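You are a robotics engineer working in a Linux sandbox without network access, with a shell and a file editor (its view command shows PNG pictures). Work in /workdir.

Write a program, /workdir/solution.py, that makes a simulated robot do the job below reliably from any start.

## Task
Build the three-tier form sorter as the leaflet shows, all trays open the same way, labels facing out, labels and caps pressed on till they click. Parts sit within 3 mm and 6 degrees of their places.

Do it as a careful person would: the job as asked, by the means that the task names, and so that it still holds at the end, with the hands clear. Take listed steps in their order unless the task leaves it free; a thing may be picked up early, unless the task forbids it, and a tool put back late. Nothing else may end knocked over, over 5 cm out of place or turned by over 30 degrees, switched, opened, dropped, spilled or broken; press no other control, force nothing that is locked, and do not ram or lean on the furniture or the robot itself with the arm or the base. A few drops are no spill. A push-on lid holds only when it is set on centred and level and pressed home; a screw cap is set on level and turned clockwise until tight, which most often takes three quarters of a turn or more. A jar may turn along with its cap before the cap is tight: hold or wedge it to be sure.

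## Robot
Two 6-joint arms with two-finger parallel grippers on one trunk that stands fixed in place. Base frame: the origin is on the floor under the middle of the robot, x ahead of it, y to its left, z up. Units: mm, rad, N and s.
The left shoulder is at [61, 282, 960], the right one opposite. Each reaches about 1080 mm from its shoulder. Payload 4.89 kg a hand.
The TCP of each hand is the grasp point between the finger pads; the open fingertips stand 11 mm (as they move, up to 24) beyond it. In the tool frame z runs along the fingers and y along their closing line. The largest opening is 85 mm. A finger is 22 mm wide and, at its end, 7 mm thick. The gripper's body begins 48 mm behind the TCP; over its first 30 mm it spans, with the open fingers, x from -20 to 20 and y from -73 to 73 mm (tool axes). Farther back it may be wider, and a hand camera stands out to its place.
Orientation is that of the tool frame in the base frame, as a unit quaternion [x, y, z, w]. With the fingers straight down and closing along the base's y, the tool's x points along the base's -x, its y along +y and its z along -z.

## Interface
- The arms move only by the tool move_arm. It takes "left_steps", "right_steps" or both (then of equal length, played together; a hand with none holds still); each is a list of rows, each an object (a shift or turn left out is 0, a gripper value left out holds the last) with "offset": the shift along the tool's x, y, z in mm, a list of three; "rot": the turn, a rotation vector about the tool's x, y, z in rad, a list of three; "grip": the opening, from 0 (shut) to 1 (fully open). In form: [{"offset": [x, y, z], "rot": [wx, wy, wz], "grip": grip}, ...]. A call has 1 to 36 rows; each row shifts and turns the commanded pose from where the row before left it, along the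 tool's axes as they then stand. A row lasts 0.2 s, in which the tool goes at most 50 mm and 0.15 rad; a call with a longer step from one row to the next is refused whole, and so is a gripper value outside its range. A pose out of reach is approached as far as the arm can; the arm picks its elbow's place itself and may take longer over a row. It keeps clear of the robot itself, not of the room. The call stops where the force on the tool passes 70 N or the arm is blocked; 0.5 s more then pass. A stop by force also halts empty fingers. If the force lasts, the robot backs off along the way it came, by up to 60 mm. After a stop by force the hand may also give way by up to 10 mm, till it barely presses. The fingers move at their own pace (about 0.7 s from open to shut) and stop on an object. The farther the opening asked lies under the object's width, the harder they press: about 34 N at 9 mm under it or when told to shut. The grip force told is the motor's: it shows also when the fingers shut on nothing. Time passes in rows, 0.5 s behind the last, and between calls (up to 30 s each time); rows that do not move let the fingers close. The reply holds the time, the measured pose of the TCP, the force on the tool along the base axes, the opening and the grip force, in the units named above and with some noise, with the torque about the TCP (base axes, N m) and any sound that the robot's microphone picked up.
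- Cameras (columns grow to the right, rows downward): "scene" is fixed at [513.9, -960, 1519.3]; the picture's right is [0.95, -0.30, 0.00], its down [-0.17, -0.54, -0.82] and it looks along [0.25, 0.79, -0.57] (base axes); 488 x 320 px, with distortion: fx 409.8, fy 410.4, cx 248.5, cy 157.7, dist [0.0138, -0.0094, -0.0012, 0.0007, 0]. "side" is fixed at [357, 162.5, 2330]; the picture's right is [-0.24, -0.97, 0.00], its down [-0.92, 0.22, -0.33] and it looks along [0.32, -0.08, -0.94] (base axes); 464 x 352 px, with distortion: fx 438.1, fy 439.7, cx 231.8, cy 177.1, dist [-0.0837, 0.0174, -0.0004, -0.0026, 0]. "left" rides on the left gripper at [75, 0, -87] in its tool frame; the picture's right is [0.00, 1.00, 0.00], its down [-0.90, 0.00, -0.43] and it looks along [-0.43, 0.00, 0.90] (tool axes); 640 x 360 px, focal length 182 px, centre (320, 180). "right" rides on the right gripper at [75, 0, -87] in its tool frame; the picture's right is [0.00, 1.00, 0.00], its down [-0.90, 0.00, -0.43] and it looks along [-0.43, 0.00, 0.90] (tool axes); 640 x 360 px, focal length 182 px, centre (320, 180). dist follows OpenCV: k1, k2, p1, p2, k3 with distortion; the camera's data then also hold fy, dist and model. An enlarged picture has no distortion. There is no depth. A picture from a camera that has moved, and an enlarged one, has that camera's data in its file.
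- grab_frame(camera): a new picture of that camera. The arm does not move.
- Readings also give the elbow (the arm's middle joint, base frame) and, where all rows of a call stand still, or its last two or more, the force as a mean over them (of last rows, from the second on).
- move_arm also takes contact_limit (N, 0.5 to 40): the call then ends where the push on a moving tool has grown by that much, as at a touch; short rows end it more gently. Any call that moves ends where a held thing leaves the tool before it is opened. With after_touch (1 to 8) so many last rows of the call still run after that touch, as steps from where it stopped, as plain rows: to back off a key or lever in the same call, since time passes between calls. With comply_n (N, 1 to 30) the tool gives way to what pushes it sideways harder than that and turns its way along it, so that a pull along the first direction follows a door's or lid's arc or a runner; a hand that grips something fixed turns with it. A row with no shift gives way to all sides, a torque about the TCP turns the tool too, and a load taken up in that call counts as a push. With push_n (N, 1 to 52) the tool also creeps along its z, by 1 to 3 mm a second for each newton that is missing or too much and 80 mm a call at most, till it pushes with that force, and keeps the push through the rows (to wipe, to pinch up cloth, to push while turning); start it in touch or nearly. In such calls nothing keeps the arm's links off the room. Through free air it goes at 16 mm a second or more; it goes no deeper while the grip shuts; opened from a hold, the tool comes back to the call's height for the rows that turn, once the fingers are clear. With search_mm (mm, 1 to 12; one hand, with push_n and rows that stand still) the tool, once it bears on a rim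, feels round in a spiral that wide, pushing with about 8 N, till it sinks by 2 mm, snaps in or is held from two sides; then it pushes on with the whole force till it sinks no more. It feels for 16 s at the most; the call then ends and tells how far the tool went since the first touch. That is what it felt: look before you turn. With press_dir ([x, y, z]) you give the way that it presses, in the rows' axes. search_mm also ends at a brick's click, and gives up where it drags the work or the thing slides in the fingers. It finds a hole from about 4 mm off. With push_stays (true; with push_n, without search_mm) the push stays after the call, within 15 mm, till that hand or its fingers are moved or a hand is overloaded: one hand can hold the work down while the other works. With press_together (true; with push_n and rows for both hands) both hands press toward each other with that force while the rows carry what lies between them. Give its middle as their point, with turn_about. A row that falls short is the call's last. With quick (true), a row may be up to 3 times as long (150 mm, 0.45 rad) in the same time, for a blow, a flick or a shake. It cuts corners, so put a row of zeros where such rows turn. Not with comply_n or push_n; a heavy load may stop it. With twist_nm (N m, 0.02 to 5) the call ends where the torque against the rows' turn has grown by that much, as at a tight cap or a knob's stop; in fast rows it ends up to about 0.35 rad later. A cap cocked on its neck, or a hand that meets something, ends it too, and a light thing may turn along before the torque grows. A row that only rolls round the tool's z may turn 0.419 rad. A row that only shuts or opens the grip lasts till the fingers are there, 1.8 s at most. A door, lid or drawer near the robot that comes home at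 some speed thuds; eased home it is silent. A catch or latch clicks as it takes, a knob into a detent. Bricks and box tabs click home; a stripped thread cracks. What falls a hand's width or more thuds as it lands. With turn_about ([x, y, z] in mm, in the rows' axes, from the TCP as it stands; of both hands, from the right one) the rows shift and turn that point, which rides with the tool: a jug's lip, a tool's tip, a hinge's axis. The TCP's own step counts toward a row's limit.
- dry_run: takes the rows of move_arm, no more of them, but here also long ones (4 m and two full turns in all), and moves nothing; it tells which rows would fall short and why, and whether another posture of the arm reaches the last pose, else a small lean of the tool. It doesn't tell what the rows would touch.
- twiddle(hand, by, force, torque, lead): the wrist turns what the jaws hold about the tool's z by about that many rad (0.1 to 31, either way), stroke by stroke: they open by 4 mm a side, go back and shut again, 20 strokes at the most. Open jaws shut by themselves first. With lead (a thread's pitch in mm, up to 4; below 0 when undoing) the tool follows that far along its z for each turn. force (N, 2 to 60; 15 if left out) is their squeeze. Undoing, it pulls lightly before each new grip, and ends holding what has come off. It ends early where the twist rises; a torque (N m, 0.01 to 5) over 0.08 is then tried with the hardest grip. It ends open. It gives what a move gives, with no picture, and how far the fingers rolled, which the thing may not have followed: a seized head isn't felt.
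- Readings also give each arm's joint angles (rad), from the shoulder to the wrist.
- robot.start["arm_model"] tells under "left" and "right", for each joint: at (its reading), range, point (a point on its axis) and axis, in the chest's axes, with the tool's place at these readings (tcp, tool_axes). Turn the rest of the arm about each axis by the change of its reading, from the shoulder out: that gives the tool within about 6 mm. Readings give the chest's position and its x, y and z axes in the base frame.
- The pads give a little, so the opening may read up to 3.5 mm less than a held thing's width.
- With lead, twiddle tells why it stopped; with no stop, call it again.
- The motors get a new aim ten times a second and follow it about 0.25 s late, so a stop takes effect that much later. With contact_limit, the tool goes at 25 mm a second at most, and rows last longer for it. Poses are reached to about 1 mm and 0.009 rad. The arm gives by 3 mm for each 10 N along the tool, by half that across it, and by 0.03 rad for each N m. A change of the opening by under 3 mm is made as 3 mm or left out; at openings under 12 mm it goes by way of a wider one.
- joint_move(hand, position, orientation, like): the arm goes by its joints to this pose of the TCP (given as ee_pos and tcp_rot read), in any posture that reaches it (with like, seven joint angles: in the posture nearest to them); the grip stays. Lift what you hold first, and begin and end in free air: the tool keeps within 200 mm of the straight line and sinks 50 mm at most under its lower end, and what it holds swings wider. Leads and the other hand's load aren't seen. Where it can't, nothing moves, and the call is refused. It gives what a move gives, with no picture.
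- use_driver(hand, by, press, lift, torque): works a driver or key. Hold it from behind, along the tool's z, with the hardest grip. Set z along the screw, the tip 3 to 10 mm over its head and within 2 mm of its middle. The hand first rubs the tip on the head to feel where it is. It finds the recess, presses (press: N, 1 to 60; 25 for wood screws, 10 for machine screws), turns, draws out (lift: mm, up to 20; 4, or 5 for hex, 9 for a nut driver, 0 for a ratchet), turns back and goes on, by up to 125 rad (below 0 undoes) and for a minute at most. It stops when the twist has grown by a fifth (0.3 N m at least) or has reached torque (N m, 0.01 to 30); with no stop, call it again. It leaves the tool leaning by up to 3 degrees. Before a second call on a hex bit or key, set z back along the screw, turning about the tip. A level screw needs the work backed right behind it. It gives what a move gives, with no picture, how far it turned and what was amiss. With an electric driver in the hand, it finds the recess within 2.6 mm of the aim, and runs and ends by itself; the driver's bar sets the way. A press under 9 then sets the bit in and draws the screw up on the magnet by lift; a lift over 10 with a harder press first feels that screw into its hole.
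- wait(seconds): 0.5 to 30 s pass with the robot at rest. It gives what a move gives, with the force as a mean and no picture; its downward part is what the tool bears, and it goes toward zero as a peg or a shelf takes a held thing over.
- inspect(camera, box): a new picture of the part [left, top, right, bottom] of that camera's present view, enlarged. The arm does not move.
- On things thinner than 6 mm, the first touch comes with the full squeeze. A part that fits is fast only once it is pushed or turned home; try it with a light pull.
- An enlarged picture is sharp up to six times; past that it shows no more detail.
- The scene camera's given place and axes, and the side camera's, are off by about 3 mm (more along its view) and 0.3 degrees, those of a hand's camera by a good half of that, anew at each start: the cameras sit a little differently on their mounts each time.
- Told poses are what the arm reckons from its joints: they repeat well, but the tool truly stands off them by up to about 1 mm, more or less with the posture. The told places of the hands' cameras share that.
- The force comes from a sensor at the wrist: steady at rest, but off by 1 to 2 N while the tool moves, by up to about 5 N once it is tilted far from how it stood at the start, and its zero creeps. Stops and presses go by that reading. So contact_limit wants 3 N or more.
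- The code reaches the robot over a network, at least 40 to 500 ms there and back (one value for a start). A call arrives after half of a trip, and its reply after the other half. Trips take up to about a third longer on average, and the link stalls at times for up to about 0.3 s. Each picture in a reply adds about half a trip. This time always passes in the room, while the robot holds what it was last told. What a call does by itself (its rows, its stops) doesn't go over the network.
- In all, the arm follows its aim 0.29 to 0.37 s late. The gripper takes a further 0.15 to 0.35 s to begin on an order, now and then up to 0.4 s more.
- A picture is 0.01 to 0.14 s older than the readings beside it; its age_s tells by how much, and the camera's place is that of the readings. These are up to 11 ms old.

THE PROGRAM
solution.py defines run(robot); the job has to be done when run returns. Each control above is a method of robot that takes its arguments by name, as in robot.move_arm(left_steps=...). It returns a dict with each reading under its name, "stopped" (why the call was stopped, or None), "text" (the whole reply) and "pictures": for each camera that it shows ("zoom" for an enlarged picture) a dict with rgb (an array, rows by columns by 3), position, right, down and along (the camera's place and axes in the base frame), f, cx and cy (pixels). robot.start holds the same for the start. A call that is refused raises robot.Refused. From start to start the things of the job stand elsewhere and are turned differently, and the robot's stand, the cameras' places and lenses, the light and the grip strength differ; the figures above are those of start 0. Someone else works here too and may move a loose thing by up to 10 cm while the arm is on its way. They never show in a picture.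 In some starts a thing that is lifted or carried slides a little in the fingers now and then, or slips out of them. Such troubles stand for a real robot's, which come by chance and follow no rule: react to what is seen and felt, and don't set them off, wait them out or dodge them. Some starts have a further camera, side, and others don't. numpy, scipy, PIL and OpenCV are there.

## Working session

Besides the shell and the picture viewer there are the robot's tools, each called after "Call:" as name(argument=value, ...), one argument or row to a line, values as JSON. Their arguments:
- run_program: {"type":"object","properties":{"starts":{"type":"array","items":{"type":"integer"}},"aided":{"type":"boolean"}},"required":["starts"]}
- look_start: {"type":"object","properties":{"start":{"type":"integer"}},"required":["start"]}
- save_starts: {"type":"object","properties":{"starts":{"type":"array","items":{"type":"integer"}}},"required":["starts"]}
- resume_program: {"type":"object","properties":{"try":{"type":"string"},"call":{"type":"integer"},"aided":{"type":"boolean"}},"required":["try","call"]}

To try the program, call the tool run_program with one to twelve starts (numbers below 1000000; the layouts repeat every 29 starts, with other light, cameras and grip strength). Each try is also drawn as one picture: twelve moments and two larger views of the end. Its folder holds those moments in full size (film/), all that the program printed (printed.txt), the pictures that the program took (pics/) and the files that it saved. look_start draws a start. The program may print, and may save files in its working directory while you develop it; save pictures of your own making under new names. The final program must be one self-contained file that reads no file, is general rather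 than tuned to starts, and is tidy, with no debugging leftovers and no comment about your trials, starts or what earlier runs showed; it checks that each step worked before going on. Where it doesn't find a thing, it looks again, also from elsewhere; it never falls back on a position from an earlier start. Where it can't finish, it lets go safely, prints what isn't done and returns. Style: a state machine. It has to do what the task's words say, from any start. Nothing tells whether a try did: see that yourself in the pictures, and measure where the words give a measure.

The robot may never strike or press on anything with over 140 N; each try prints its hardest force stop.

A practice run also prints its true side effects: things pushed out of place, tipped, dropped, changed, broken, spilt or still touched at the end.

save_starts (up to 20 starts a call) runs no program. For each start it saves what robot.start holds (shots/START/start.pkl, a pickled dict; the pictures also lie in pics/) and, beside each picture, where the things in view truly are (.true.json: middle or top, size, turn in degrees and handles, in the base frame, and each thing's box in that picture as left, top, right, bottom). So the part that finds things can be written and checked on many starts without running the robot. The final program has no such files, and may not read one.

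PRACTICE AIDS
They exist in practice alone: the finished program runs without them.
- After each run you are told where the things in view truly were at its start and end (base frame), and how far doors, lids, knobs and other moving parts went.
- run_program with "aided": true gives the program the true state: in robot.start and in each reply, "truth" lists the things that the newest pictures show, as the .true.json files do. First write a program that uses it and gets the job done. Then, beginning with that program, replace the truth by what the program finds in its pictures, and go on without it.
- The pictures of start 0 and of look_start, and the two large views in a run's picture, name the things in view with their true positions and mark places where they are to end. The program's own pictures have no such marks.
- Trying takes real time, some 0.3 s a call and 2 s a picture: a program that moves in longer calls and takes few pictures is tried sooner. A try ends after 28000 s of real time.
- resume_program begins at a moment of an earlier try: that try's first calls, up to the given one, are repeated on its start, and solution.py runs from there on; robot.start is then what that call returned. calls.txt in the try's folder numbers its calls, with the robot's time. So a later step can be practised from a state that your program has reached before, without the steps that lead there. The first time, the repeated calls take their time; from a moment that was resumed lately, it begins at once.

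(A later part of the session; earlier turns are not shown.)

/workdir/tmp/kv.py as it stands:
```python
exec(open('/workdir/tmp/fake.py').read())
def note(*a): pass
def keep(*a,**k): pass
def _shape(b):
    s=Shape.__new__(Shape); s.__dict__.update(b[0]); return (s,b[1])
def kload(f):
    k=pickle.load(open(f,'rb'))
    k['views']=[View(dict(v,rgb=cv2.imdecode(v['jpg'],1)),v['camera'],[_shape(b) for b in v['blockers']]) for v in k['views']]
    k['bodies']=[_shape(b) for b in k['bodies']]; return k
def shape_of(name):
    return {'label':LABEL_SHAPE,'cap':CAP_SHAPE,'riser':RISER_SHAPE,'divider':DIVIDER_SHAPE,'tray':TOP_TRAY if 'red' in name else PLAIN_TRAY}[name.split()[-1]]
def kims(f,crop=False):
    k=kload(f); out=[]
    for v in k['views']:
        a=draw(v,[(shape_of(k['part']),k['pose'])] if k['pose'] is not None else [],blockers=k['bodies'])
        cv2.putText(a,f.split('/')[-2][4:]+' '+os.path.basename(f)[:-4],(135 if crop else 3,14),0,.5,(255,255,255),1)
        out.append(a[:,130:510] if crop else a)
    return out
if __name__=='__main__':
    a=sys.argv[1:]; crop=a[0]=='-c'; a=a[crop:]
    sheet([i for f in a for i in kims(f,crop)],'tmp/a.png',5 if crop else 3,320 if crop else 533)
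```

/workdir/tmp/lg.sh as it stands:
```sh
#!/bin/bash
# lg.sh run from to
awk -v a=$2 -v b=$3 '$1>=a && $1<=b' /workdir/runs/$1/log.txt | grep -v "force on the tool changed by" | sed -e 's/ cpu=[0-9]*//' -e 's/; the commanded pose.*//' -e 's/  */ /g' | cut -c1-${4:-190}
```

Call:
run_program(
  starts=[75,76,77,78,79,80,81,82,83,84,85,86],
)

```text
start 75: the program ran to its end; ended at 1021 s after 599 calls; force stops 0; side effects: none; picture: runs/033_start75/film.png
truly, at the start (base frame, mm): blue form tray middle [822.0, 77.0, 758.0], turned -79.0 degrees; riser middle [643.0, 446.0, 784.0], turned -85.0 degrees; riser middle [710.0, -329.0, 784.0], turned -85.0 degrees; riser middle [689.0, 451.0, 784.0], turned -85.0 degrees; riser middle [872.0, 468.0, 784.0], turned -85.0 degrees; green form tray middle [771.0, 308.0, 766.0], turned -85.0 degrees; riser middle [755.0, -326.0, 784.0], turned -85.0 degrees; riser middle [735.0, 455.0, 784.0], turned -85.0 degrees; riser middle [939.0, -310.0, 784.0], turned -85.0 degrees; riser middle [801.0, -322.0, 784.0], turned -85.0 degrees; red form tray middle [812.0, -170.0, 766.0], turned -85.0 degrees; divider middle [828.0, -370.0, 768.0], turned 5.0 degrees; blue label clip middle [842.0, 516.0, 758.0], turned 5.0 degrees; green label clip middle [664.0, 532.0, 751.0], turned 9.0 degrees; red label clip middle [753.0, 507.0, 758.0], turned 5.0 degrees; corner cap middle [933.0, 399.0, 749.0], turned 62.0 degrees
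truly, at the end (base frame, mm): blue form tray middle [821.0, 77.0, 758.0], turned -79.0 degrees; riser middle [716.0, 148.0, 872.0], turned -178.0 degrees; riser middle [752.0, -30.0, 872.0], turned 2.0 degrees; riser middle [716.0, 148.0, 796.0], turned -138.0 degrees; riser middle [892.0, 184.0, 796.0], turned 161.0 degrees; green form tray middle [822.0, 77.0, 834.0], turned -79.0 degrees; riser middle [752.0, -30.0, 796.0], turned -40.0 degrees; riser middle [893.0, 184.0, 872.0], turned -178.0 degrees; riser middle [928.0, 6.0, 796.0], turned -59.0 degrees; riser middle [928.0, 5.0, 872.0], turned -159.0 degrees; red form tray middle [822.0, 77.0, 910.0], turned -79.0 degrees; divider middle [891.0, 91.0, 916.0], turned -79.0 degrees; blue label clip middle [709.0, 54.0, 766.0], turned -78.0 degrees; green label clip middle [709.0, 54.0, 842.0], turned -79.0 degrees; red label clip middle [710.0, 54.0, 918.0], turned -78.0 degrees; corner cap middle [716.0, 148.0, 931.0], turned 143.0 degrees
Setback: the blue label is not where it was
Done: blue label
Done: rear left riser on the blue tray
Done: rear right riser on the blue tray
Done: front left riser on the blue tray
Done: front right riser on the blue tray
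Done: green tray
Done: green label
Done: rear left riser on the green tray
Done: rear right riser on the green tray
Done: front left riser on the green tray
Done: front right riser on the green tray
Setback: the right arm fell short: stopped in row 4 (right hand): the held thing left the tool; the commanded pose is now the measured one
The red tray has slipped out of the right hand
Done: red tray
Done: divider
Done: red label
Done: rear left cap on the red tray
Done: rear right cap on the red tray
Done: front left cap on the red tray
Done: front right cap on the red tray
The sorter is built.

start 76: the program ran to its end; ended at 1147 s after 634 calls; force stops 0; side effects: none; picture: runs/033_start76/film.png
truly, at the start (base frame, mm): blue form tray middle [834.0, 15.0, 758.0], turned -90.0 degrees; riser middle [697.0, 399.0, 784.0], turned -90.0 degrees; riser middle [696.0, -377.0, 784.0], turned -88.0 degrees; riser middle [743.0, 399.0, 784.0], turned -90.0 degrees; riser middle [927.0, 400.0, 784.0], turned -90.0 degrees; green form tray middle [812.0, 250.0, 766.0], turned -90.0 degrees; riser middle [742.0, -375.0, 784.0], turned -88.0 degrees; riser middle [789.0, 400.0, 784.0], turned -90.0 degrees; riser middle [926.0, -368.0, 784.0], turned -88.0 degrees; riser middle [788.0, -374.0, 784.0], turned -88.0 degrees; red form tray middle [804.0, -223.0, 766.0], turned -88.0 degrees; divider middle [813.0, -423.0, 768.0], turned 2.0 degrees; blue label clip middle [1012.0, 334.0, 746.0], turned 9.0 degrees; green label clip middle [722.0, 449.0, 758.0], turned 0.0 degrees; red label clip middle [662.0, 477.0, 750.0], turned 91.0 degrees; corner cap middle [988.0, 237.0, 749.0], turned -176.0 degrees
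truly, at the end (base frame, mm): blue form tray middle [834.0, 15.0, 758.0], turned -90.0 degrees; riser middle [745.0, 105.0, 872.0], turned 150.0 degrees; riser middle [746.0, -77.0, 872.0], turned -128.0 degrees; riser middle [744.0, 105.0, 796.0], turned 106.0 degrees; riser middle [924.0, 106.0, 796.0], turned 152.0 degrees; green form tray middle [834.0, 15.0, 834.0], turned -90.0 degrees; riser middle [745.0, -77.0, 796.0], turned -50.0 degrees; riser middle [924.0, 106.0, 872.0], turned 51.0 degrees; riser middle [925.0, -76.0, 796.0], turned -69.0 degrees; riser middle [925.0, -76.0, 872.0], turned 131.0 degrees; red form tray middle [835.0, 14.0, 910.0], turned -90.0 degrees; divider middle [905.0, 15.0, 916.0], turned 90.0 degrees; blue label clip middle [719.0, 14.0, 766.0], turned -90.0 degrees; green label clip middle [720.0, 14.0, 842.0], turned -90.0 degrees; red label clip middle [720.0, 14.0, 918.0], turned -90.0 degrees; corner cap middle [746.0, -77.0, 931.0], turned -49.0 degrees
Done: blue label
Done: rear left riser on the blue tray
Done: rear right riser on the blue tray
Done: front left riser on the blue tray
Done: front right riser on the blue tray
Done: green tray
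Setback: the green label is not where it was
Done: green label
Done: rear left riser on the green tray
Done: rear right riser on the green tray
Done: front left riser on the green tray
Done: front right riser on the green tray
Done: red tray
Setback: the right arm fell short: stopped in row 4 (right hand): the held thing left the tool; the commanded pose is now the measured one
The divider has slipped out of the right hand
Done: divider
Setback: the left arm fell short: stopped in row 10 (left hand): the held thing left the tool; the commanded pose is now the measured one
The red label has slipped out of the left hand
Done: red label
Done: rear left cap on the red tray
Done: rear right cap on the red tray
Setback: the right arm fell short: stopped in row 9 (right hand): the held thing left the tool; the commanded pose is now the measured one
The cap has slipped out of the right hand
Done: front left cap on the red tray
Done: front right cap on the red tray
The sorter is built.

start 77: the program ran to its end; ended at 1119 s after 637 calls; force stops 0; side effects: none; picture: runs/033_start77/film.png
truly, at the start (base frame, mm): blue form tray middle [795.0, 63.0, 758.0], turned -85.0 degrees; riser middle [706.0, 450.0, 784.0], turned -91.0 degrees; riser middle [691.0, -333.0, 784.0], turned -90.0 degrees; riser middle [752.0, 449.0, 784.0], turned -91.0 degrees; riser middle [936.0, 446.0, 784.0], turned -91.0 degrees; green form tray middle [818.0, 298.0, 766.0], turned -91.0 degrees; riser middle [737.0, -333.0, 784.0], turned -90.0 degrees; riser middle [798.0, 448.0, 784.0], turned -91.0 degrees; riser middle [921.0, -335.0, 784.0], turned -90.0 degrees; riser middle [783.0, -334.0, 784.0], turned -90.0 degrees; red form tray middle [806.0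, -184.0, 766.0], turned -90.0 degrees; divider middle [805.0, -384.0, 768.0], turned 0.0 degrees; blue label clip middle [912.0, 496.0, 758.0], turned -1.0 degrees; green label clip middle [679.0, 534.0, 752.0], turned 124.0 degrees; red label clip middle [843.0, 499.0, 754.0], turned 98.0 degrees; corner cap middle [1000.0, 460.0, 749.0], turned 34.0 degrees
truly, at the end (base frame, mm): blue form tray middle [796.0, 63.0, 758.0], turned -85.0 degrees; riser middle [700.0, 146.0, 796.0], turned -141.0 degrees; riser middle [715.0, -36.0, 872.0], turned -5.0 degrees; riser middle [700.0, 146.0, 872.0], turned 175.0 degrees; riser middle [878.0, 161.0, 796.0], turned -45.0 degrees; green form tray middle [797.0, 62.0, 834.0], turned -85.0 degrees; riser middle [715.0, -35.0, 796.0], turned -26.0 degrees; riser middle [879.0, 160.0, 872.0], turned -145.0 degrees; riser middle [894.0, -20.0, 796.0], turned -65.0 degrees; riser middle [894.0, -21.0, 872.0], turned 134.0 degrees; red form tray middle [797.0, 62.0, 910.0], turned -85.0 degrees; divider middle [867.0, 69.0, 916.0], turned 95.0 degrees; blue label clip middle [682.0, 53.0, 766.0], turned -85.0 degrees; green label clip middle [682.0, 53.0, 842.0], turned -85.0 degrees; red label clip middle [683.0, 53.0, 918.0], turned -86.0 degrees; corner cap middle [880.0, 160.0, 931.0], turned 116.0 degrees
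Done: blue label
Done: rear left riser on the blue tray
Done: rear right riser on the blue tray
Done: front left riser on the blue tray
Done: front right riser on the blue tray
Done: green tray
Done: green label
Done: rear left riser on the green tray
Done: rear right riser on the green tray
Done: front left riser on the green tray
Done: front right riser on the green tray
Done: red tray
Done: divider
Done: red label
Done: rear left cap on the red tray
Done: rear right cap on the red tray
Done: front left cap on the red tray
Setback: the right arm finds no free way
Setback: the left arm finds no free way
Setback: the right arm finds no free way
Setback: the right arm finds no free way
Setback: the left arm finds no free way
Setback: the left arm finds no free way
Setback: the right arm finds no free way
Setback: the left arm finds no free way
Setback: the right arm finds no free way
Setback: the left arm finds no free way
Setback: the right arm finds no free way
Setback: the left arm finds no free way
Setback: the right arm finds no free way
Not done: front right cap on the red tray

start 78: the program ran to its end; ended at 1098 s after 545 calls; force stops 0; side effects: none; picture: runs/033_start78/film.png
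truly, at the start (base frame, mm): blue form tray middle [820.0, 11.0, 758.0], turned -95.0 degrees; riser middle [664.0, 410.0, 784.0], turned -92.0 degrees; riser middle [696.0, -386.0, 784.0], turned -86.0 degrees; riser middle [710.0, 408.0, 784.0], turned -92.0 degrees; riser middle [894.0, 401.0, 784.0], turned -92.0 degrees; green form tray middle [772.0, 255.0, 766.0], turned -92.0 degrees; riser middle [742.0, -383.0, 784.0], turned -86.0 degrees; riser middle [756.0, 406.0, 784.0], turned -92.0 degrees; riser middle [925.0, -370.0, 784.0], turned -86.0 degrees; riser middle [788.0, -380.0, 784.0], turned -86.0 degrees; red form tray middle [800.0, -228.0, 766.0], turned -86.0 degrees; divider middle [814.0, -428.0, 768.0], turned 4.0 degrees; blue label clip middle [981.0, 463.0, 746.0], turned -160.0 degrees; green label clip middle [700.0, 476.0, 754.0], turned 120.0 degrees; red label clip middle [781.0, 455.0, 758.0], turned -2.0 degrees; corner cap middle [967.0, 233.0, 749.0], turned -113.0 degrees
truly, at the end (base frame, mm): blue form tray middle [819.0, 11.0, 758.0], turned -95.0 degrees; riser middle [737.0, 108.0, 872.0], turned -175.0 degrees; riser middle [723.0, -73.0, 872.0], turned 25.0 degrees; riser middle [917.0, 93.0, 872.0], turned 65.0 degrees; riser middle [916.0, 94.0, 796.0], turned 146.0 degrees; green form tray middle [819.0, 10.0, 834.0], turned -95.0 degrees; riser middle [722.0, -72.0, 796.0], turned -38.0 degrees; riser middle [737.0, 109.0, 796.0], turned -135.0 degrees; riser middle [901.0, -87.0, 796.0], turned -75.0 degrees; riser middle [902.0, -88.0, 872.0], turned 157.0 degrees; red form tray middle [819.0, 10.0, 910.0], turned -94.0 degrees; divider middle [890.0, 4.0, 916.0], turned -94.0 degrees; blue label clip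 middle [704.0, 21.0, 766.0], turned -95.0 degrees; green label clip middle [705.0, 20.0, 842.0], turned -95.0 degrees; red label clip middle [705.0, 19.0, 918.0], turned -95.0 degrees; corner cap middle [723.0, -74.0, 931.0], turned -134.0 degrees
Done: blue label
Done: rear left riser on the blue tray
Done: rear right riser on the blue tray
Done: front left riser on the blue tray
Done: front right riser on the blue tray
Done: green tray
Done: green label
Done: rear left riser on the green tray
Done: rear right riser on the green tray
Done: front left riser on the green tray
Done: front right riser on the green tray
Done: red tray
Done: divider
Done: red label
Done: rear left cap on the red tray
Done: rear right cap on the red tray
Done: front left cap on the red tray
Setback: the left arm fell short: stopped in row 3 (left hand): the held thing left the tool; the commanded pose is now the measured one
The cap has slipped out of the left hand
Done: front right cap on the red tray
The sorter is built.

start 79: the program ran to its end; ended at 1055 s after 603 calls; force stops 0; side effects: none; picture: runs/033_start79/film.png
truly, at the start (base frame, mm): blue form tray middle [854.0, -9.0, 758.0], turned -93.0 degrees; riser middle [750.0, 375.0, 784.0], turned -93.0 degrees; riser middle [707.0, -394.0, 784.0], turned -93.0 degrees; riser middle [796.0, 372.0, 784.0], turned -93.0 degrees; riser middle [980.0, 362.0, 784.0], turned -93.0 degrees; green form tray middle [856.0, 218.0, 766.0], turned -93.0 degrees; riser middle [753.0, -397.0, 784.0], turned -93.0 degrees; riser middle [842.0, 369.0, 784.0], turned -93.0 degrees; riser middle [936.0, -407.0, 784.0], turned -93.0 degrees; riser middle [798.0, -399.0, 784.0], turned -93.0 degrees; red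 form tray middle [830.0, -251.0, 766.0], turned -93.0 degrees; divider middle [819.0, -451.0, 768.0], turned -3.0 degrees; blue label clip middle [957.0, 413.0, 758.0], turned -3.0 degrees; green label clip middle [733.0, 449.0, 754.0], turned -114.0 degrees; red label clip middle [793.0, 432.0, 754.0], turned 162.0 degrees; corner cap middle [1039.0, 253.0, 749.0], turned -157.0 degrees
truly, at the end (base frame, mm): blue form tray middle [854.0, -9.0, 758.0], turned -93.0 degrees; riser middle [770.0, 86.0, 796.0], turned -153.0 degrees; riser middle [760.0, -96.0, 872.0], turned 5.0 degrees; riser middle [770.0, 86.0, 872.0], turned 167.0 degrees; riser middle [949.0, 76.0, 796.0], turned -171.0 degrees; green form tray middle [854.0, -10.0, 834.0], turned -93.0 degrees; riser middle [759.0, -95.0, 796.0], turned -35.0 degrees; riser middle [950.0, 76.0, 872.0], turned 106.0 degrees; riser middle [939.0, -106.0, 796.0], turned -70.0 degrees; riser middle [939.0, -106.0, 872.0], turned 127.0 degrees; red form tray middle [855.0, -10.0, 910.0], turned -93.0 degrees; divider middle [924.0, -14.0, 916.0], turned 87.0 degrees; blue label clip middle [739.0, -3.0, 766.0], turned -93.0 degrees; green label clip middle [740.0, -3.0, 842.0], turned -93.0 degrees; red label clip middle [740.0, -3.0, 918.0], turned -93.0 degrees; corner cap middle [760.0, -96.0, 931.0], turned 125.0 degrees
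Done: blue label
Done: rear left riser on the blue tray
Done: rear right riser on the blue tray
Done: front left riser on the blue tray
Done: front right riser on the blue tray
Done: green tray
Done: green label
Done: rear left riser on the green tray
Done: rear right riser on the green tray
Done: front left riser on the green tray
Done: front right riser on the green tray
Done: red tray
Done: divider
Done: red label
Done: rear left cap on the red tray
Done: rear right cap on the red tray
Done: front left cap on the red tray
Done: front right cap on the red tray
The sorter is built.

start 80: the program ran to its end; ended at 1137 s after 620 calls; force stops 0; side effects: none; picture: runs/033_start80/film.png
truly, at the start (base frame, mm): blue form tray middle [881.0, 123.0, 758.0], turned -83.0 degrees; riser middle [691.0, 503.0, 784.0], turned -86.0 degrees; riser middle [764.0, -266.0, 784.0], turned -84.0 degrees; riser middle [737.0, 506.0, 784.0], turned -86.0 degrees; riser middle [921.0, 519.0, 784.0], turned -86.0 degrees; green form tray middle [817.0, 362.0, 766.0], turned -86.0 degrees; riser middle [809.0, -262.0, 784.0], turned -84.0 degrees; riser middle [783.0, 510.0, 784.0], turned -86.0 degrees; riser middle [992.0, -242.0, 784.0], turned -84.0 degrees; riser middle [855.0, -257.0, 784.0], turned -84.0 degrees; red form tray middle [862.0, -105.0, 766.0], turned -84.0 degrees; divider middle [883.0, -304.0, 768.0], turned 6.0 degrees; blue label clip middle [1043.0, 513.0, 746.0], turned -69.0 degrees; green label clip middle [885.0, 580.0, 754.0], turned -35.0 degrees; red label clip middle [933.0, 600.0, 753.0], turned -96.0 degrees; corner cap middle [875.0, 490.0, 757.0], turned -84.0 degrees
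truly, at the end (base frame, mm): blue form tray middle [880.0, 123.0, 758.0], turned -83.0 degrees; riser middle [781.0, 202.0, 872.0], turned 177.0 degrees; riser middle [802.0, 22.0, 872.0], turned -164.0 degrees; riser middle [959.0, 224.0, 872.0], turned 77.0 degrees; riser middle [959.0, 224.0, 796.0], turned 157.0 degrees; green form tray middle [880.0, 123.0, 834.0], turned -83.0 degrees; riser middle [802.0, 22.0, 796.0], turned 158.0 degrees; riser middle [780.0, 202.0, 796.0], turned -143.0 degrees; riser middle [980.0, 44.0, 796.0], turned -4.0 degrees; riser middle [981.0, 44.0, 872.0], turned 16.0 degrees; red form tray middle [880.0, 123.0, 910.0], turned -83.0 degrees; divider middle [950.0, 131.0, 916.0], turned 97.0 degrees; blue label clip middle [766.0, 109.0, 766.0], turned -83.0 degrees; green label clip middle [766.0, 109.0, 842.0], turned -83.0 degrees; red label clip middle [767.0, 109.0, 918.0], turned -83.0 degrees; corner cap middle [959.0, 224.0, 931.0], turned 138.0 degrees
Done: blue label
Done: rear left riser on the blue tray
Done: rear right riser on the blue tray
Done: front left riser on the blue tray
Done: front right riser on the blue tray
Done: green tray
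Done: green label
Done: rear left riser on the green tray
Done: rear right riser on the green tray
Done: front left riser on the green tray
Done: front right riser on the green tray
Done: red tray
Done: divider
Done: red label
Done: rear left cap on the red tray
Done: rear right cap on the red tray
Done: front left cap on the red tray
Done: front right cap on the red tray
The sorter is built.

start 81: the program ran to its end; ended at 797 s after 411 calls; force stops 0; side effects: fs green label on the floor; picture: runs/033_start81/film.png
truly, at the start (base frame, mm): blue form tray middle [830.0, 96.0, 758.0], turned -86.0 degrees; riser middle [665.0, 475.0, 784.0], turned -88.0 degrees; riser middle [686.0, -311.0, 784.0], turned -87.0 degrees; riser middle [711.0, 477.0, 784.0], turned -88.0 degrees; riser middle [895.0, 485.0, 784.0], turned -88.0 degrees; green form tray middle [770.0, 338.0, 766.0], turned 98.0 degrees; riser middle [732.0, -309.0, 784.0], turned -87.0 degrees; riser middle [757.0, 479.0, 784.0], turned -88.0 degrees; riser middle [916.0, -298.0, 784.0], turned -87.0 degrees; riser middle [778.0, -306.0, 784.0], turned -87.0 degrees; red form tray middle [792.0, -155.0, 766.0], turned -87.0 degrees; divider middle [804.0, -355.0, 768.0], turned 3.0 degrees; blue label clip middle [890.0, 531.0, 754.0], turned -38.0 degrees; green label clip middle [696.0, 542.0, 754.0], turned 50.0 degrees; red label clip middle [783.0, 565.0, 752.0], turned -68.0 degrees; corner cap middle [947.0, 479.0, 749.0], turned -125.0 degrees
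truly, at the end (base frame, mm): blue form tray middle [832.0, 97.0, 758.0], turned -86.0 degrees; riser middle [665.0, 475.0, 784.0], turned -88.0 degrees; riser middle [686.0, -311.0, 784.0], turned -87.0 degrees; riser middle [711.0, 477.0, 784.0], turned -88.0 degrees; riser middle [915.0, 194.0, 796.0], turned -26.0 degrees; green form tray middle [832.0, 97.0, 834.0], turned -86.0 degrees; riser middle [749.0, 0.0, 796.0], turned -30.0 degrees; riser middle [736.0, 181.0, 796.0], turned -145.0 degrees; riser middle [929.0, 12.0, 796.0], turned -86.0 degrees; riser middle [778.0, -306.0, 784.0], turned -87.0 degrees; red form tray middle [792.0, -155.0, 766.0], turned -87.0 degrees; divider middle [804.0, -355.0, 768.0], turned 3.0 degrees; blue label clip middle [717.0, 89.0, 766.0], turned -86.0 degrees; green label clip middle [353.0, 87.0, 10.0], turned -2.0 degrees; red label clip middle [783.0, 565.0, 752.0], turned -68.0 degrees; corner cap middle [947.0, 479.0, 749.0], turned -125.0 degrees
Done: blue label
Done: rear left riser on the blue tray
Done: rear right riser on the blue tray
Done: front left riser on the blue tray
Done: front right riser on the blue tray
Done: green tray
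Setback: the left arm fell short: stopped in row 14 (left hand): the held thing left the tool; the commanded pose is now the measured one
The green label has slipped out of the left hand
Not done: green label, rear left riser on the green tray, rear right riser on the green tray, front left riser on the green tray, front right riser on the green tray, red tray, divider, red label, rear left cap on the red tray, rear right cap on the red tray, front left cap on the red tray, front right cap on the red tray

start 82: the program ran to its end; ended at 1044 s after 595 calls; force stops 0; side effects: none; picture: runs/033_start82/film.png
truly, at the start (base frame, mm): blue form tray middle [821.0, 57.0, 758.0], turned -87.0 degrees; riser middle [696.0, 431.0, 784.0], turned -88.0 degrees; riser middle [720.0, -339.0, 784.0], turned -88.0 degrees; riser middle [742.0, 432.0, 784.0], turned -88.0 degrees; riser middle [926.0, 438.0, 784.0], turned -88.0 degrees; green form tray middle [816.0, 285.0, 766.0], turned -88.0 degrees; riser middle [766.0, -337.0, 784.0], turned -88.0 degrees; riser middle [788.0, 434.0, 784.0], turned -88.0 degrees; riser middle [950.0, -331.0, 784.0], turned -88.0 degrees; riser middle [812.0, -336.0, 784.0], turned -88.0 degrees; red form tray middle [830.0, -185.0, 766.0], turned -88.0 degrees; divider middle [837.0, -385.0, 768.0], turned 2.0 degrees; blue label clip middle [1105.0, 427.0, 746.0], turned 91.0 degrees; green label clip middle [829.0, 504.0, 754.0], turned 99.0 degrees; red label clip middle [893.0, 522.0, 751.0], turned -167.0 degrees; corner cap middle [966.0, 430.0, 749.0], turned -148.0 degrees
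truly, at the end (base frame, mm): blue form tray middle [822.0, 57.0, 758.0], turned -87.0 degrees; riser middle [728.0, 142.0, 872.0], turned 154.0 degrees; riser middle [737.0, -39.0, 796.0], turned 73.0 degrees; riser middle [728.0, 143.0, 796.0], turned -146.0 degrees; riser middle [908.0, 152.0, 796.0], turned 153.0 degrees; green form tray middle [823.0, 56.0, 834.0], turned -87.0 degrees; riser middle [738.0, -40.0, 872.0], turned 32.0 degrees; riser middle [908.0, 151.0, 872.0], turned 33.0 degrees; riser middle [917.0, -30.0, 796.0], turned -87.0 degrees; riser middle [918.0, -30.0, 872.0], turned 133.0 degrees; red form tray middle [823.0, 56.0, 910.0], turned -87.0 degrees; divider middle [893.0, 61.0, 916.0], turned 93.0 degrees; blue label clip middle [708.0, 51.0, 766.0], turned -87.0 degrees; green label clip middle [708.0, 50.0, 842.0], turned -87.0 degrees; red label clip middle [709.0, 50.0, 918.0], turned -87.0 degrees; corner cap middle [908.0, 152.0, 931.0], turned 107.0 degrees
Done: blue label
Done: rear left riser on the blue tray
Done: rear right riser on the blue tray
Done: front left riser on the blue tray
Done: front right riser on the blue tray
Done: green tray
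Done: green label
Done: rear left riser on the green tray
Done: rear right riser on the green tray
Done: front left riser on the green tray
Done: front right riser on the green tray
Done: red tray
Done: divider
Done: red label
Done: rear left cap on the red tray
Done: rear right cap on the red tray
Done: front left cap on the red tray
Done: front right cap on the red tray
The sorter is built.

start 83: the program ran to its end; ended at 1041 s after 574 calls; force stops 0; side effects: none; picture: runs/033_start83/film.png
truly, at the start (base frame, mm): blue form tray middle [844.0, 93.0, 758.0], turned -86.0 degrees; riser middle [680.0, 455.0, 784.0], turned -79.0 degrees; riser middle [727.0, -290.0, 784.0], turned -91.0 degrees; riser middle [726.0, 464.0, 784.0], turned -79.0 degrees; riser middle [907.0, 497.0, 784.0], turned -79.0 degrees; green form tray middle [821.0, 329.0, 766.0], turned -79.0 degrees; riser middle [773.0, -290.0, 784.0], turned -91.0 degrees; riser middle [771.0, 472.0, 784.0], turned -79.0 degrees; riser middle [957.0, -293.0, 784.0], turned -91.0 degrees; riser middle [819.0, -291.0, 784.0], turned -91.0 degrees; red form tray middle [844.0, -141.0, 766.0], turned -91.0 degrees; divider middle [842.0, -341.0, 768.0], turned -1.0 degrees; blue label clip middle [1039.0, 374.0, 746.0], turned -142.0 degrees; green label clip middle [696.0, 509.0, 758.0], turned 11.0 degrees; red label clip middle [894.0, 559.0, 754.0], turned -156.0 degrees; corner cap middle [954.0, 469.0, 749.0], turned -14.0 degrees
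truly, at the end (base frame, mm): blue form tray middle [844.0, 93.0, 758.0], turned -86.0 degrees; riser middle [749.0, 177.0, 872.0], turned 154.0 degrees; riser middle [761.0, -4.0, 872.0], turned 14.0 degrees; riser middle [928.0, 189.0, 872.0], turned 34.0 degrees; riser middle [928.0, 190.0, 796.0], turned 155.0 degrees; green form tray middle [844.0, 93.0, 834.0], turned -86.0 degrees; riser middle [761.0, -4.0, 796.0], turned -26.0 degrees; riser middle [748.0, 178.0, 796.0], turned -146.0 degrees; riser middle [940.0, 8.0, 796.0], turned 13.0 degrees; riser middle [940.0, 8.0, 872.0], turned -167.0 degrees; red form tray middle [844.0, 92.0, 910.0], turned -86.0 degrees; divider middle [915.0, 96.0, 916.0], turned -86.0 degrees; blue label clip middle [729.0, 86.0, 766.0], turned -86.0 degrees; green label clip middle [730.0, 85.0, 842.0], turned -86.0 degrees; red label clip middle [730.0, 84.0, 918.0], turned -86.0 degrees; corner cap middle [749.0, 177.0, 931.0], turned 134.0 degrees
Done: blue label
Done: rear left riser on the blue tray
Done: rear right riser on the blue tray
Done: front left riser on the blue tray
Done: front right riser on the blue tray
Done: green tray
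Done: green label
Done: rear left riser on the green tray
Done: rear right riser on the green tray
Done: front left riser on the green tray
Done: front right riser on the green tray
Done: red tray
Done: divider
Done: red label
Done: rear left cap on the red tray
Done: rear right cap on the red tray
Done: front left cap on the red tray
Done: front right cap on the red tray
The sorter is built.

start 84: the program ran to its end; ended at 898 s after 523 calls; force stops 0; side effects: none; picture: runs/033_start84/film.png
truly, at the start (base frame, mm): blue form tray middle [829.0, 58.0, 758.0], turned -92.0 degrees; riser middle [725.0, 450.0, 784.0], turned -88.0 degrees; riser middle [738.0, -337.0, 784.0], turned -86.0 degrees; riser middle [771.0, 451.0, 784.0], turned -88.0 degrees; riser middle [955.0, 456.0, 784.0], turned -88.0 degrees; green form tray middle [844.0, 303.0, 766.0], turned -88.0 degrees; riser middle [784.0, -333.0, 784.0], turned -86.0 degrees; riser middle [817.0, 452.0, 784.0], turned -88.0 degrees; riser middle [967.0, -319.0, 784.0], turned -86.0 degrees; riser middle [829.0, -330.0, 784.0], turned -86.0 degrees; red form tray middle [841.0, -179.0, 766.0], turned -86.0 degrees; divider middle [856.0, -378.0, 768.0], turned 4.0 degrees; blue label clip middle [929.0, 505.0, 758.0], turned 2.0 degrees; green label clip middle [730.0, 516.0, 754.0], turned 110.0 degrees; red label clip middle [855.0, 531.0, 754.0], turned -120.0 degrees; corner cap middle [863.0, 453.0, 767.0], turned -178.0 degrees
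truly, at the end (base frame, mm): blue form tray middle [829.0, 57.0, 758.0], turned -92.0 degrees; riser middle [743.0, 151.0, 796.0], turned -131.0 degrees; riser middle [737.0, -31.0, 796.0], turned 70.0 degrees; riser middle [744.0, 151.0, 872.0], turned -152.0 degrees; riser middle [923.0, 145.0, 796.0], turned 148.0 degrees; green form tray middle [830.0, 57.0, 834.0], turned -92.0 degrees; riser middle [738.0, -31.0, 872.0], turned 28.0 degrees; riser middle [923.0, 145.0, 872.0], turned 48.0 degrees; riser middle [917.0, -37.0, 796.0], turned -71.0 degrees; riser middle [917.0, -37.0, 872.0], turned 149.0 degrees; red form tray middle [831.0, 57.0, 910.0], turned -92.0 degrees; divider middle [901.0, 54.0, 916.0], turned 88.0 degrees; blue label clip middle [714.0, 61.0, 766.0], turned -92.0 degrees; green label clip middle [715.0, 61.0, 842.0], turned -92.0 degrees; red label clip middle [716.0, 60.0, 918.0], turned -92.0 degrees; corner cap middle [744.0, 150.0, 931.0], turned -141.0 degrees
Done: blue label
Done: rear left riser on the blue tray
Done: rear right riser on the blue tray
Done: front left riser on the blue tray
Done: front right riser on the blue tray
Done: green tray
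Done: green label
Done: rear left riser on the green tray
Done: rear right riser on the green tray
Done: front left riser on the green tray
Done: front right riser on the green tray
Done: red tray
Done: divider
Done: red label
Done: rear left cap on the red tray
Done: rear right cap on the red tray
Done: front left cap on the red tray
Done: front right cap on the red tray
The sorter is built.

start 85: the program ran to its end; ended at 1058 s after 542 calls; force stops 0; side effects: none; picture: runs/033_start85/film.png
truly, at the start (base frame, mm): blue form tray middle [800.0, -13.0, 758.0], turned -95.0 degrees; riser middle [694.0, 389.0, 784.0], turned -93.0 degrees; riser middle [645.0, -390.0, 784.0], turned -93.0 degrees; riser middle [740.0, 387.0, 784.0], turned -93.0 degrees; riser middle [924.0, 377.0, 784.0], turned -93.0 degrees; green form tray middle [801.0, 233.0, 766.0], turned -93.0 degrees; riser middle [691.0, -393.0, 784.0], turned -93.0 degrees; riser middle [786.0, 384.0, 784.0], turned -93.0 degrees; riser middle [875.0, -401.0, 784.0], turned -93.0 degrees; riser middle [737.0, -395.0, 784.0], turned -93.0 degrees; red form tray middle [767.0, -246.0, 766.0], turned -93.0 degrees; divider middle [758.0, -446.0, 768.0], turned -3.0 degrees; blue label clip middle [1038.0, 295.0, 746.0], turned 26.0 degrees; green label clip middle [738.0, 459.0, 754.0], turned 83.0 degrees; red label clip middle [874.0, 461.0, 752.0], turned -171.0 degrees; corner cap middle [868.0, 336.0, 757.0], turned -120.0 degrees
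truly, at the end (base frame, mm): blue form tray middle [801.0, -13.0, 758.0], turned -95.0 degrees; riser middle [720.0, 85.0, 796.0], turned -154.0 degrees; riser middle [705.0, -96.0, 872.0], turned 5.0 degrees; riser middle [720.0, 85.0, 872.0], turned 145.0 degrees; riser middle [899.0, 69.0, 796.0], turned 146.0 degrees; green form tray middle [802.0, -13.0, 834.0], turned -95.0 degrees; riser middle [704.0, -96.0, 796.0], turned -36.0 degrees; riser middle [899.0, 70.0, 872.0], turned 45.0 degrees; riser middle [883.0, -112.0, 796.0], turned 25.0 degrees; riser middle [884.0, -112.0, 872.0], turned 5.0 degrees; red form tray middle [802.0, -13.0, 910.0], turned -95.0 degrees; divider middle [872.0, -18.0, 916.0], turned -95.0 degrees; blue label clip middle [687.0, -3.0, 766.0], turned -95.0 degrees; green label clip middle [687.0, -3.0, 842.0], turned -95.0 degrees; red label clip middle [687.0, -3.0, 918.0], turned -95.0 degrees; corner cap middle [899.0, 70.0, 931.0], turned -28.0 degrees
Done: blue label
Done: rear left riser on the blue tray
Done: rear right riser on the blue tray
Done: front left riser on the blue tray
Done: front right riser on the blue tray
Done: green tray
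Setback: the right arm finds no free way
Setback: the right arm finds no free way
Done: green label
Done: rear left riser on the green tray
Done: rear right riser on the green tray
Done: front left riser on the green tray
Done: front right riser on the green tray
Done: red tray
Done: divider
Done: red label
Done: rear left cap on the red tray
Done: rear right cap on the red tray
Done: front left cap on the red tray
Done: front right cap on the red tray
The sorter is built.

start 86: the program ran to its end; ended at 1291 s after 659 calls; force stops 0; side effects: none; picture: runs/033_start86/film.png
truly, at the start (base frame, mm): blue form tray middle [883.0, 47.0, 758.0], turned -86.0 degrees; riser middle [721.0, 422.0, 784.0], turned -86.0 degrees; riser middle [770.0, -338.0, 784.0], turned -85.0 degrees; riser middle [767.0, 425.0, 784.0], turned -86.0 degrees; riser middle [951.0, 438.0, 784.0], turned -86.0 degrees; green form tray middle [846.0, 280.0, 766.0], turned -86.0 degrees; riser middle [816.0, -334.0, 784.0], turned -85.0 degrees; riser middle [813.0, 428.0, 784.0], turned -86.0 degrees; riser middle [1000.0, -319.0, 784.0], turned -85.0 degrees; riser middle [862.0, -331.0, 784.0], turned -85.0 degrees; red form tray middle [873.0, -179.0, 766.0], turned -85.0 degrees; divider middle [889.0, -379.0, 768.0], turned 5.0 degrees; blue label clip middle [922.0, 486.0, 758.0], turned 4.0 degrees; green label clip middle [834.0, 524.0, 750.0], turned -174.0 degrees; red label clip middle [752.0, 512.0, 752.0], turned 115.0 degrees; corner cap middle [1066.0, 398.0, 749.0], turned 15.0 degrees
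truly, at the end (base frame, mm): blue form tray middle [884.0, 47.0, 758.0], turned -86.0 degrees; riser middle [788.0, 130.0, 872.0], turned 154.0 degrees; riser middle [801.0, -51.0, 872.0], turned -66.0 degrees; riser middle [788.0, 131.0, 796.0], turned 113.0 degrees; riser middle [967.0, 144.0, 796.0], turned 174.0 degrees; green form tray middle [884.0, 46.0, 834.0], turned -86.0 degrees; riser middle [801.0, -50.0, 796.0], turned -66.0 degrees; riser middle [967.0, 143.0, 872.0], turned 74.0 degrees; riser middle [980.0, -38.0, 796.0], turned -86.0 degrees; riser middle [980.0, -38.0, 872.0], turned -146.0 degrees; red form tray middle [884.0, 46.0, 910.0], turned -86.0 degrees; divider middle [954.0, 51.0, 916.0], turned -86.0 degrees; blue label clip middle [769.0, 38.0, 766.0], turned -86.0 degrees; green label clip middle [770.0, 38.0, 842.0], turned -85.0 degrees; red label clip middle [770.0, 38.0, 918.0], turned -86.0 degrees; corner cap middle [968.0, 143.0, 931.0], turned -112.0 degrees
Done: blue label
Done: rear left riser on the blue tray
Done: rear right riser on the blue tray
Done: front left riser on the blue tray
Done: front right riser on the blue tray
Done: green tray
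Done: green label
Done: rear left riser on the green tray
Done: rear right riser on the green tray
Done: front left riser on the green tray
Done: front right riser on the green tray
Done: red tray
Setback: the right arm fell short: stopped in row 4 (right hand): the held thing left the tool; the commanded pose is now the measured one
The divider has slipped out of the right hand
Setback: the divider is not where it was
Done: divider
Done: red label
Done: rear left cap on the red tray
Done: rear right cap on the red tray
Done: front left cap on the red tray
Done: front right cap on the red tray
The sorter is built.
```

```bash
cd /workdir; grep -n "SETBACK" runs/033_start77/log.txt | head -3; grep -n "SETBACK" runs/033_start85/log.txt;  grep -n "SETBACK" runs/033_start81/log.txt; n=$(grep SETBACK runs/033_start77/log.txt | head -1 | awk '{print $1}'); tmp/lg.sh 033_start77 $((n-25)) $((n+12)) 190 | grep -v "shoved\|at home"
```

```text
488: 576 SETBACK the right arm finds no free way 
497: 581 SETBACK the left arm finds no free way 
506: 586 SETBACK the right arm finds no free way 
183: 199 SETBACK the right arm finds no free way 
186: 200 SETBACK the right arm finds no free way 
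183: 199 SETBACK the left arm fell short: stopped in row 14 (left hand): the held thing left the tool; the commanded pose is now the measured one 
 553 unrecognised cap [907.4 -21.0 762.4] 1.21
 553 sighting cap 1 [922.1 2.1 772.4]
 553 sighting cap 1 [799.0 -26.5 760.7]
 563 unrecognised cap [706.9 -46.2 769.0] 0.08
 563 sighting cap 1 [825.9 -24.4 758.6]
 569 unrecognised cap [730.0 -31.2 756.2] None
 569 sighting cap 1 [837.8 -23.5 760.2]
 569 sighting cap 1 [697.3 -34.8 764.9]
 575 recognised cap <696.2 -29.0 761.1 x[ 0.01 -0.01 -1. ] z[-0.5 0.86 -0.01]> 1.53 0.07 False True
 576 == choose t=992
 576 fishing cap 4.63
 576 move front right cap on the red tray right 4.63 18.00 False <680.2 -23.1 776.8 x[ 0.52 -0.19 0.83] z[ 0.78 -0.28 -0.56]> None
 576 == fetch t=992
 576 SETBACK the right arm finds no free way 
 576 == recover t=992
 580 refit red tray [0.7 -0.9 -0.6] [-0.0 -0.0 0.002] 0.73 697 1.00
 580 == choose t=1000
 580 fishing cap 5.15
 580 move front right cap on the red tray left 5.15 18.00 False <680.2 -23.1 776.8 x[-0.52 0.19 -0.83] z[ 0.78 -0.28 -0.56]> None
 580 == fetch t=1000
 581 SETBACK the left arm finds no free way 
 581 == recover t=1005
 585 refit red tray [-1.2 -0.2 -0.4] [0.0 0.0 0.001] 0.71 832 1.00
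 585 == choose t=1009
 585 fishing cap 7.40
 585 move front right cap on the red tray right 7.40 18.00 False <680.2 -23.1 776.8 x[ 0.52 -0.19 0.83] z[ 0.78 -0.28 -0.56]> None
 585 == fetch t=1009
 586 SETBACK the right arm finds no free way 
 586 == recover t=1014
```

```bash
cd /workdir; n=$(grep SETBACK runs/033_start81/log.txt | head -1 | awk '{print $1}'); tmp/lg.sh 033_start81 $((n-30)) $((n+8)) 210 | grep -v "shoved\|at home"; n=$(grep SETBACK runs/033_start85/log.txt | head -1 | awk '{print $1}'); tmp/lg.sh 033_start85 $((n-8)) $((n+14)) 210 | grep -v "shoved\|at home"; cat tmp/ck.py
```

```text
 169 == insert t=315
 170 over [-0.2 0.4 17.3] [-0.001 -0.001 0.001] [0.5 0.1 -1.9]
 171 down True [1.0 -0.2 -0.3] [-0.001 -0.001 0.001] [1.0 -0.1 -1.9]
 173 == check t=322
 174 refit green tray [-0.2 -0.0 -0.4] [0.006 -0.001 0.001] 0.89 410 1.00
 174 == tick t=322
 174 == choose t=322
 174 == examine t=322
 180 recognised green label <696.7 542.5 753.8 x[-0. 0. 1.] z[ 0.77 -0.64 0. ]> 2.64 2.64 True False
 180 == choose t=336
 180 plan green label 2.53 8.52 inf 1.82
 180 move green label left 2.53 19.60 False <702.5 549.5 778.6 x[0.63 0.75 0.2 ] z[ 0.12 0.15 -0.98]> <734.9 289.1 753.8 x[-0. -0. 1.] z[0.46 0.89 0. ]>
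 180 == fetch t=336
 182 refit green label [0.1 0.0 0.3] [-0.002 0.001 -0.003] 0.81 86 1.00
 185 gripped False [-0.0 -0.2 -0.2] [-0.004 -0.002 0.003] 20.00 [1.4 -0.1 0.5]
 186 == carry t=358
 188 in hand green label [0.8 -0.3 -0.3] [-0.0 -0.004 0.0] 0.79 0.79 59
 188 == set_down t=364
 190 laid True [-0.2 -0.5 2.2] [-0.003 0.001 0.002] [1.5 0.8 0.2]
 192 == choose t=372
 192 plan green label 3.78 1.33 5.11 2.33
 192 move green label left 3.78 57.60 True <741.3 301.2 772.5 x[-0.26 -0.49 0.83] z[-0.39 -0.74 -0.56]> <717.2 89.1 842.0 x[1. 0.07 0. ] z[0. 0. 1.]>
 192 == fetch t=372
 194 refit green label [-0.4 -0.7 0.3] [0.0 -0.0 -0.001] 0.73 97 1.00
 197 gripped False [1.2 0.2 -0.3] [-0.005 0.004 0.001] 58.00 [1.1 0.3 4.6]
 198 == carry t=384
 199 reply {'stopped': 'stopped in row 14 (left hand): the held thing left the tool
 199 SETBACK the left arm fell short: stopped in row 14 (left hand): the held thing left the tool
 199 == recover t=388
 205 refit green tray [-1.4 -0.4 -0.4] [-0.0 0.0 0.003] 0.69 1004 1.00
 205 refit red tray [-0.3 -0.2 -0.1] [-0.0 0.0 -0.0] 0.68 1146 1.00
 205 == choose t=399
 205 == search t=399
 192 == choose t=363
 192 plan green label 5.16 1.26 6.42 1.93
 192 move green label right 5.16 57.60 True <732.1 304.7 771.0 x[ 0.55 -0.05 0.83] z[ 0.83 -0.08 -0.56]> <685.9 -2.8 842.0 x[ 1. -0.09 0. ] z[0. 0. 1.]>
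 192 == fetch t=363
 195 refit green label [-0.3 1.1 -0.2] [0.0 -0.0 0.011] 0.83 74 1.00
 198 gripped False [0.7 0.4 -0.3] [0.004 0.002 -0.004] 57.90 [3.3 -2.5 4.0]
 199 == carry t=384
 199 SETBACK the right arm finds no free way 
 199 == recover t=384
 200 == carry t=385
 200 SETBACK the right arm finds no free way 
 200 == recover t=385
 203 refit green tray [0.3 1.2 -0.1] [-0.0 0.0 0.0] 0.69 562 1.00
 203 == carry t=390
 206 in hand green label [0.0 -0.0 0.5] [-0.005 -0.011 0.006] 0.99 0.99 94
 206 == line_up t=405
 209 refit green tray [0.8 -0.8 -0.6] [0.001 -0.002 -0.002] 0.87 392 1.00
 213 refit green tray [0.4 -1.3 -0.5] [-0.001 0.003 -0.002] 0.74 416 1.00
 213 in hand green label [0.4 -0.0 0.6] [-0.004 -0.007 0.006] 0.80 0.80 288
 213 == insert t=412
exec(open('/workdir/tmp/kv.py').read().split("if __name__")[0])
_z=open('/workdir/dev/z_dev.py').read()
exec(_z[_z.index('def _fmt'):_z.index('def note')]); exec(_z[_z.index('def _dump'):_z.index('def checkpoint')]); exec(_z[_z.index('def restore'):_z.index('def inject')])
def note(*a): print('   #',*map(_fmt,a))
class FR:
    Refused=KeyError
def ck(run,call=None):
    fs=sorted(glob.glob(f'/workdir/runs/{run}/c*.pkl'))
    f=fs[-1] if call is None else [x for x in fs if int(x[-8:-4])<=call][-1]
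    b,s=restore(FR(),f); print(f,s.__name__); return b
```

```bash
cd /workdir; grep -n "cap" runs/033_start77/log.txt | grep -v "refit\|at home\|in hand" | cut -c1-150 | head -50; ls runs/033_start77/k05[2-7]*; python3 tmp/kv.py runs/033_start77/k0575_examine.pkl runs/033_start77/k0576_examine.pkl 2>&1 | tail -1
```

```text
14:  22 stock cap <828.3 -334.3 770.9 x[ 1.   -0.01 -0.  ] z[ 0. -0.  1.]> 0.88 390 0.92
15:  22 stock cap <874.2 -334.7 770.9 x[ 1.   -0.01 -0.  ] z[ 0. -0.  1.]> 0.85 243 0.88
21:  30 stock cap <841.3 449.4 770.9 x[ 1.   -0.02 -0.  ] z[0. 0. 1.]> 0.18 373 0.08
22:  30 stock cap <893.7 449.6 771.1 x[ 1.   -0.02 -0.  ] z[0. 0. 1.]> 0.27 243 0.04
26:  30 sighting cap 2 [1001.5 460.3 747.8]
27:  30 sighting cap 1 [683.0 118.3 750.8]
28:  30 sighting cap 1 [684.1 149.8 763.1]
29:  30 sighting cap 1 [727.8 142.9 773.7]
30:  30 sighting cap 1 [698.3 -33.6 755.6]
31:  30 sighting cap 1 [935.8 523.1 748.6]
32:  30 sighting cap 1 [995.3 371.4 748.3]
37:  36 sighting cap 1 [992.5 373.4 748.5]
180: 188 sighting cap 1 [687.5 149.2 756.5]
351: 371 recognised cap <1003.4 461.5 749.0 x[-0. -0. -1.] z[ 0.82  0.57 -0.  ]> 2.50 0.46 True False
353: 371 plan cap 2.49 9.55 inf 1.71
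354: 371 move rear left cap on the red tray left 2.49 18.00 False <1002.1 460.6 769.7 x[0.81 0.56 0.2 ] z[ 0.16  0.11 -0.98]> <741.3 310.1 757.0 x[-0.
365: 389 recognised cap <741.3 312.4 757.0 x[-0.  0. -1.] z[-0.86  0.52  0.  ]> 2.52 0.62 False False
367: 389 plan cap 4.65 1.29 5.94 2.37
368: 389 move rear left cap on the red tray left 4.65 18.00 True <726.3 321.4 772.2 x[ 0.33 -0.2   0.92] z[ 0.79 -0.48 -0.38]> <879.9 159.6 935.0 x[1.
389: 413 plan cap 2.92 0.97 3.89 2.03
390: 413 move rear right cap on the red tray right 2.92 18.00 True <872.4 -336.1 793.7 x[0.71 0.59 0.38] z[ 0.3   0.24 -0.92]> <894.1 -22.1 935.0 x[1.
411: 437 plan cap 2.19 1.20 3.39 1.76
412: 437 move front left cap on the red tray right 2.19 18.00 True <828.3 -334.3 792.8 x[0.51 0.86 0.  ] z[-0.  0. -1.]> <700.0 145.6 935.0 x[1.   0.0
435: 473 unrecognised cap [894.2 163.3 758.4] 0.08
436: 473 sighting cap 2 [912.2 132.9 770.6]
437: 473 sighting cap 1 [870.3 169.9 763.9]
438: 473 sighting cap 1 [796.2 150.9 762.9]
440: 479 recognised cap <862.4 153.7 752.9 x[-0.04 -0.08 -1.  ] z[-0.42 -0.9   0.09]> 1.56 0.58 False True
442: 481 unrecognised cap [862.4 153.7 752.9] 0.85
443: 481 sighting cap 1 [903.4 158.4 769.4]
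444: 481 sighting cap 1 [869.1 169.5 756.0]
445: 481 sighting cap 1 [882.4 174.4 781.1]
446: 481 sighting cap 1 [775.1 149.1 760.9]
450: 495 unrecognised cap [873.9 172.0 767.2] 0.82
451: 495 sighting cap 1 [911.7 142.4 769.9]
452: 495 sighting cap 1 [829.8 151.0 756.4]
453: 495 sighting cap 1 [894.1 227.9 755.8]
458: 513 unrecognised cap [688.0 146.2 758.2] 0.55
459: 513 sighting cap 1 [761.3 145.7 766.4]
460: 513 sighting cap 1 [640.1 114.4 748.4]
465: 531 unrecognised cap [912.6 111.0 771.5] 0.54
468: 542 unrecognised cap [705.6 215.9 756.4] None
471: 553 unrecognised cap [907.4 -21.0 762.4] 1.21
472: 553 sighting cap 1 [922.1 2.1 772.4]
473: 553 sighting cap 1 [799.0 -26.5 760.7]
476: 563 unrecognised cap [706.9 -46.2 769.0] 0.08
477: 563 sighting cap 1 [825.9 -24.4 758.6]
479: 569 unrecognised cap [730.0 -31.2 756.2] None
480: 569 sighting cap 1 [837.8 -23.5 760.2]
481: 569 sighting cap 1 [697.3 -34.8 764.9]
runs/033_start77/k0521_search.pkl
runs/033_start77/k0525_search.pkl
runs/033_start77/k0531_examine.pkl
runs/033_start77/k0536_search.pkl
runs/033_start77/k0542_examine.pkl
runs/033_start77/k0547_search.pkl
runs/033_start77/k0553_examine.pkl
runs/033_start77/k0557_search.pkl
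runs/033_start77/k0563_examine.pkl
runs/033_start77/k0569_examine.pkl
runs/033_start77/k0576_examine.pkl
FileNotFoundError: [Errno 2] No such file or directory: 'runs/033_start77/k0575_examine.pkl'
```

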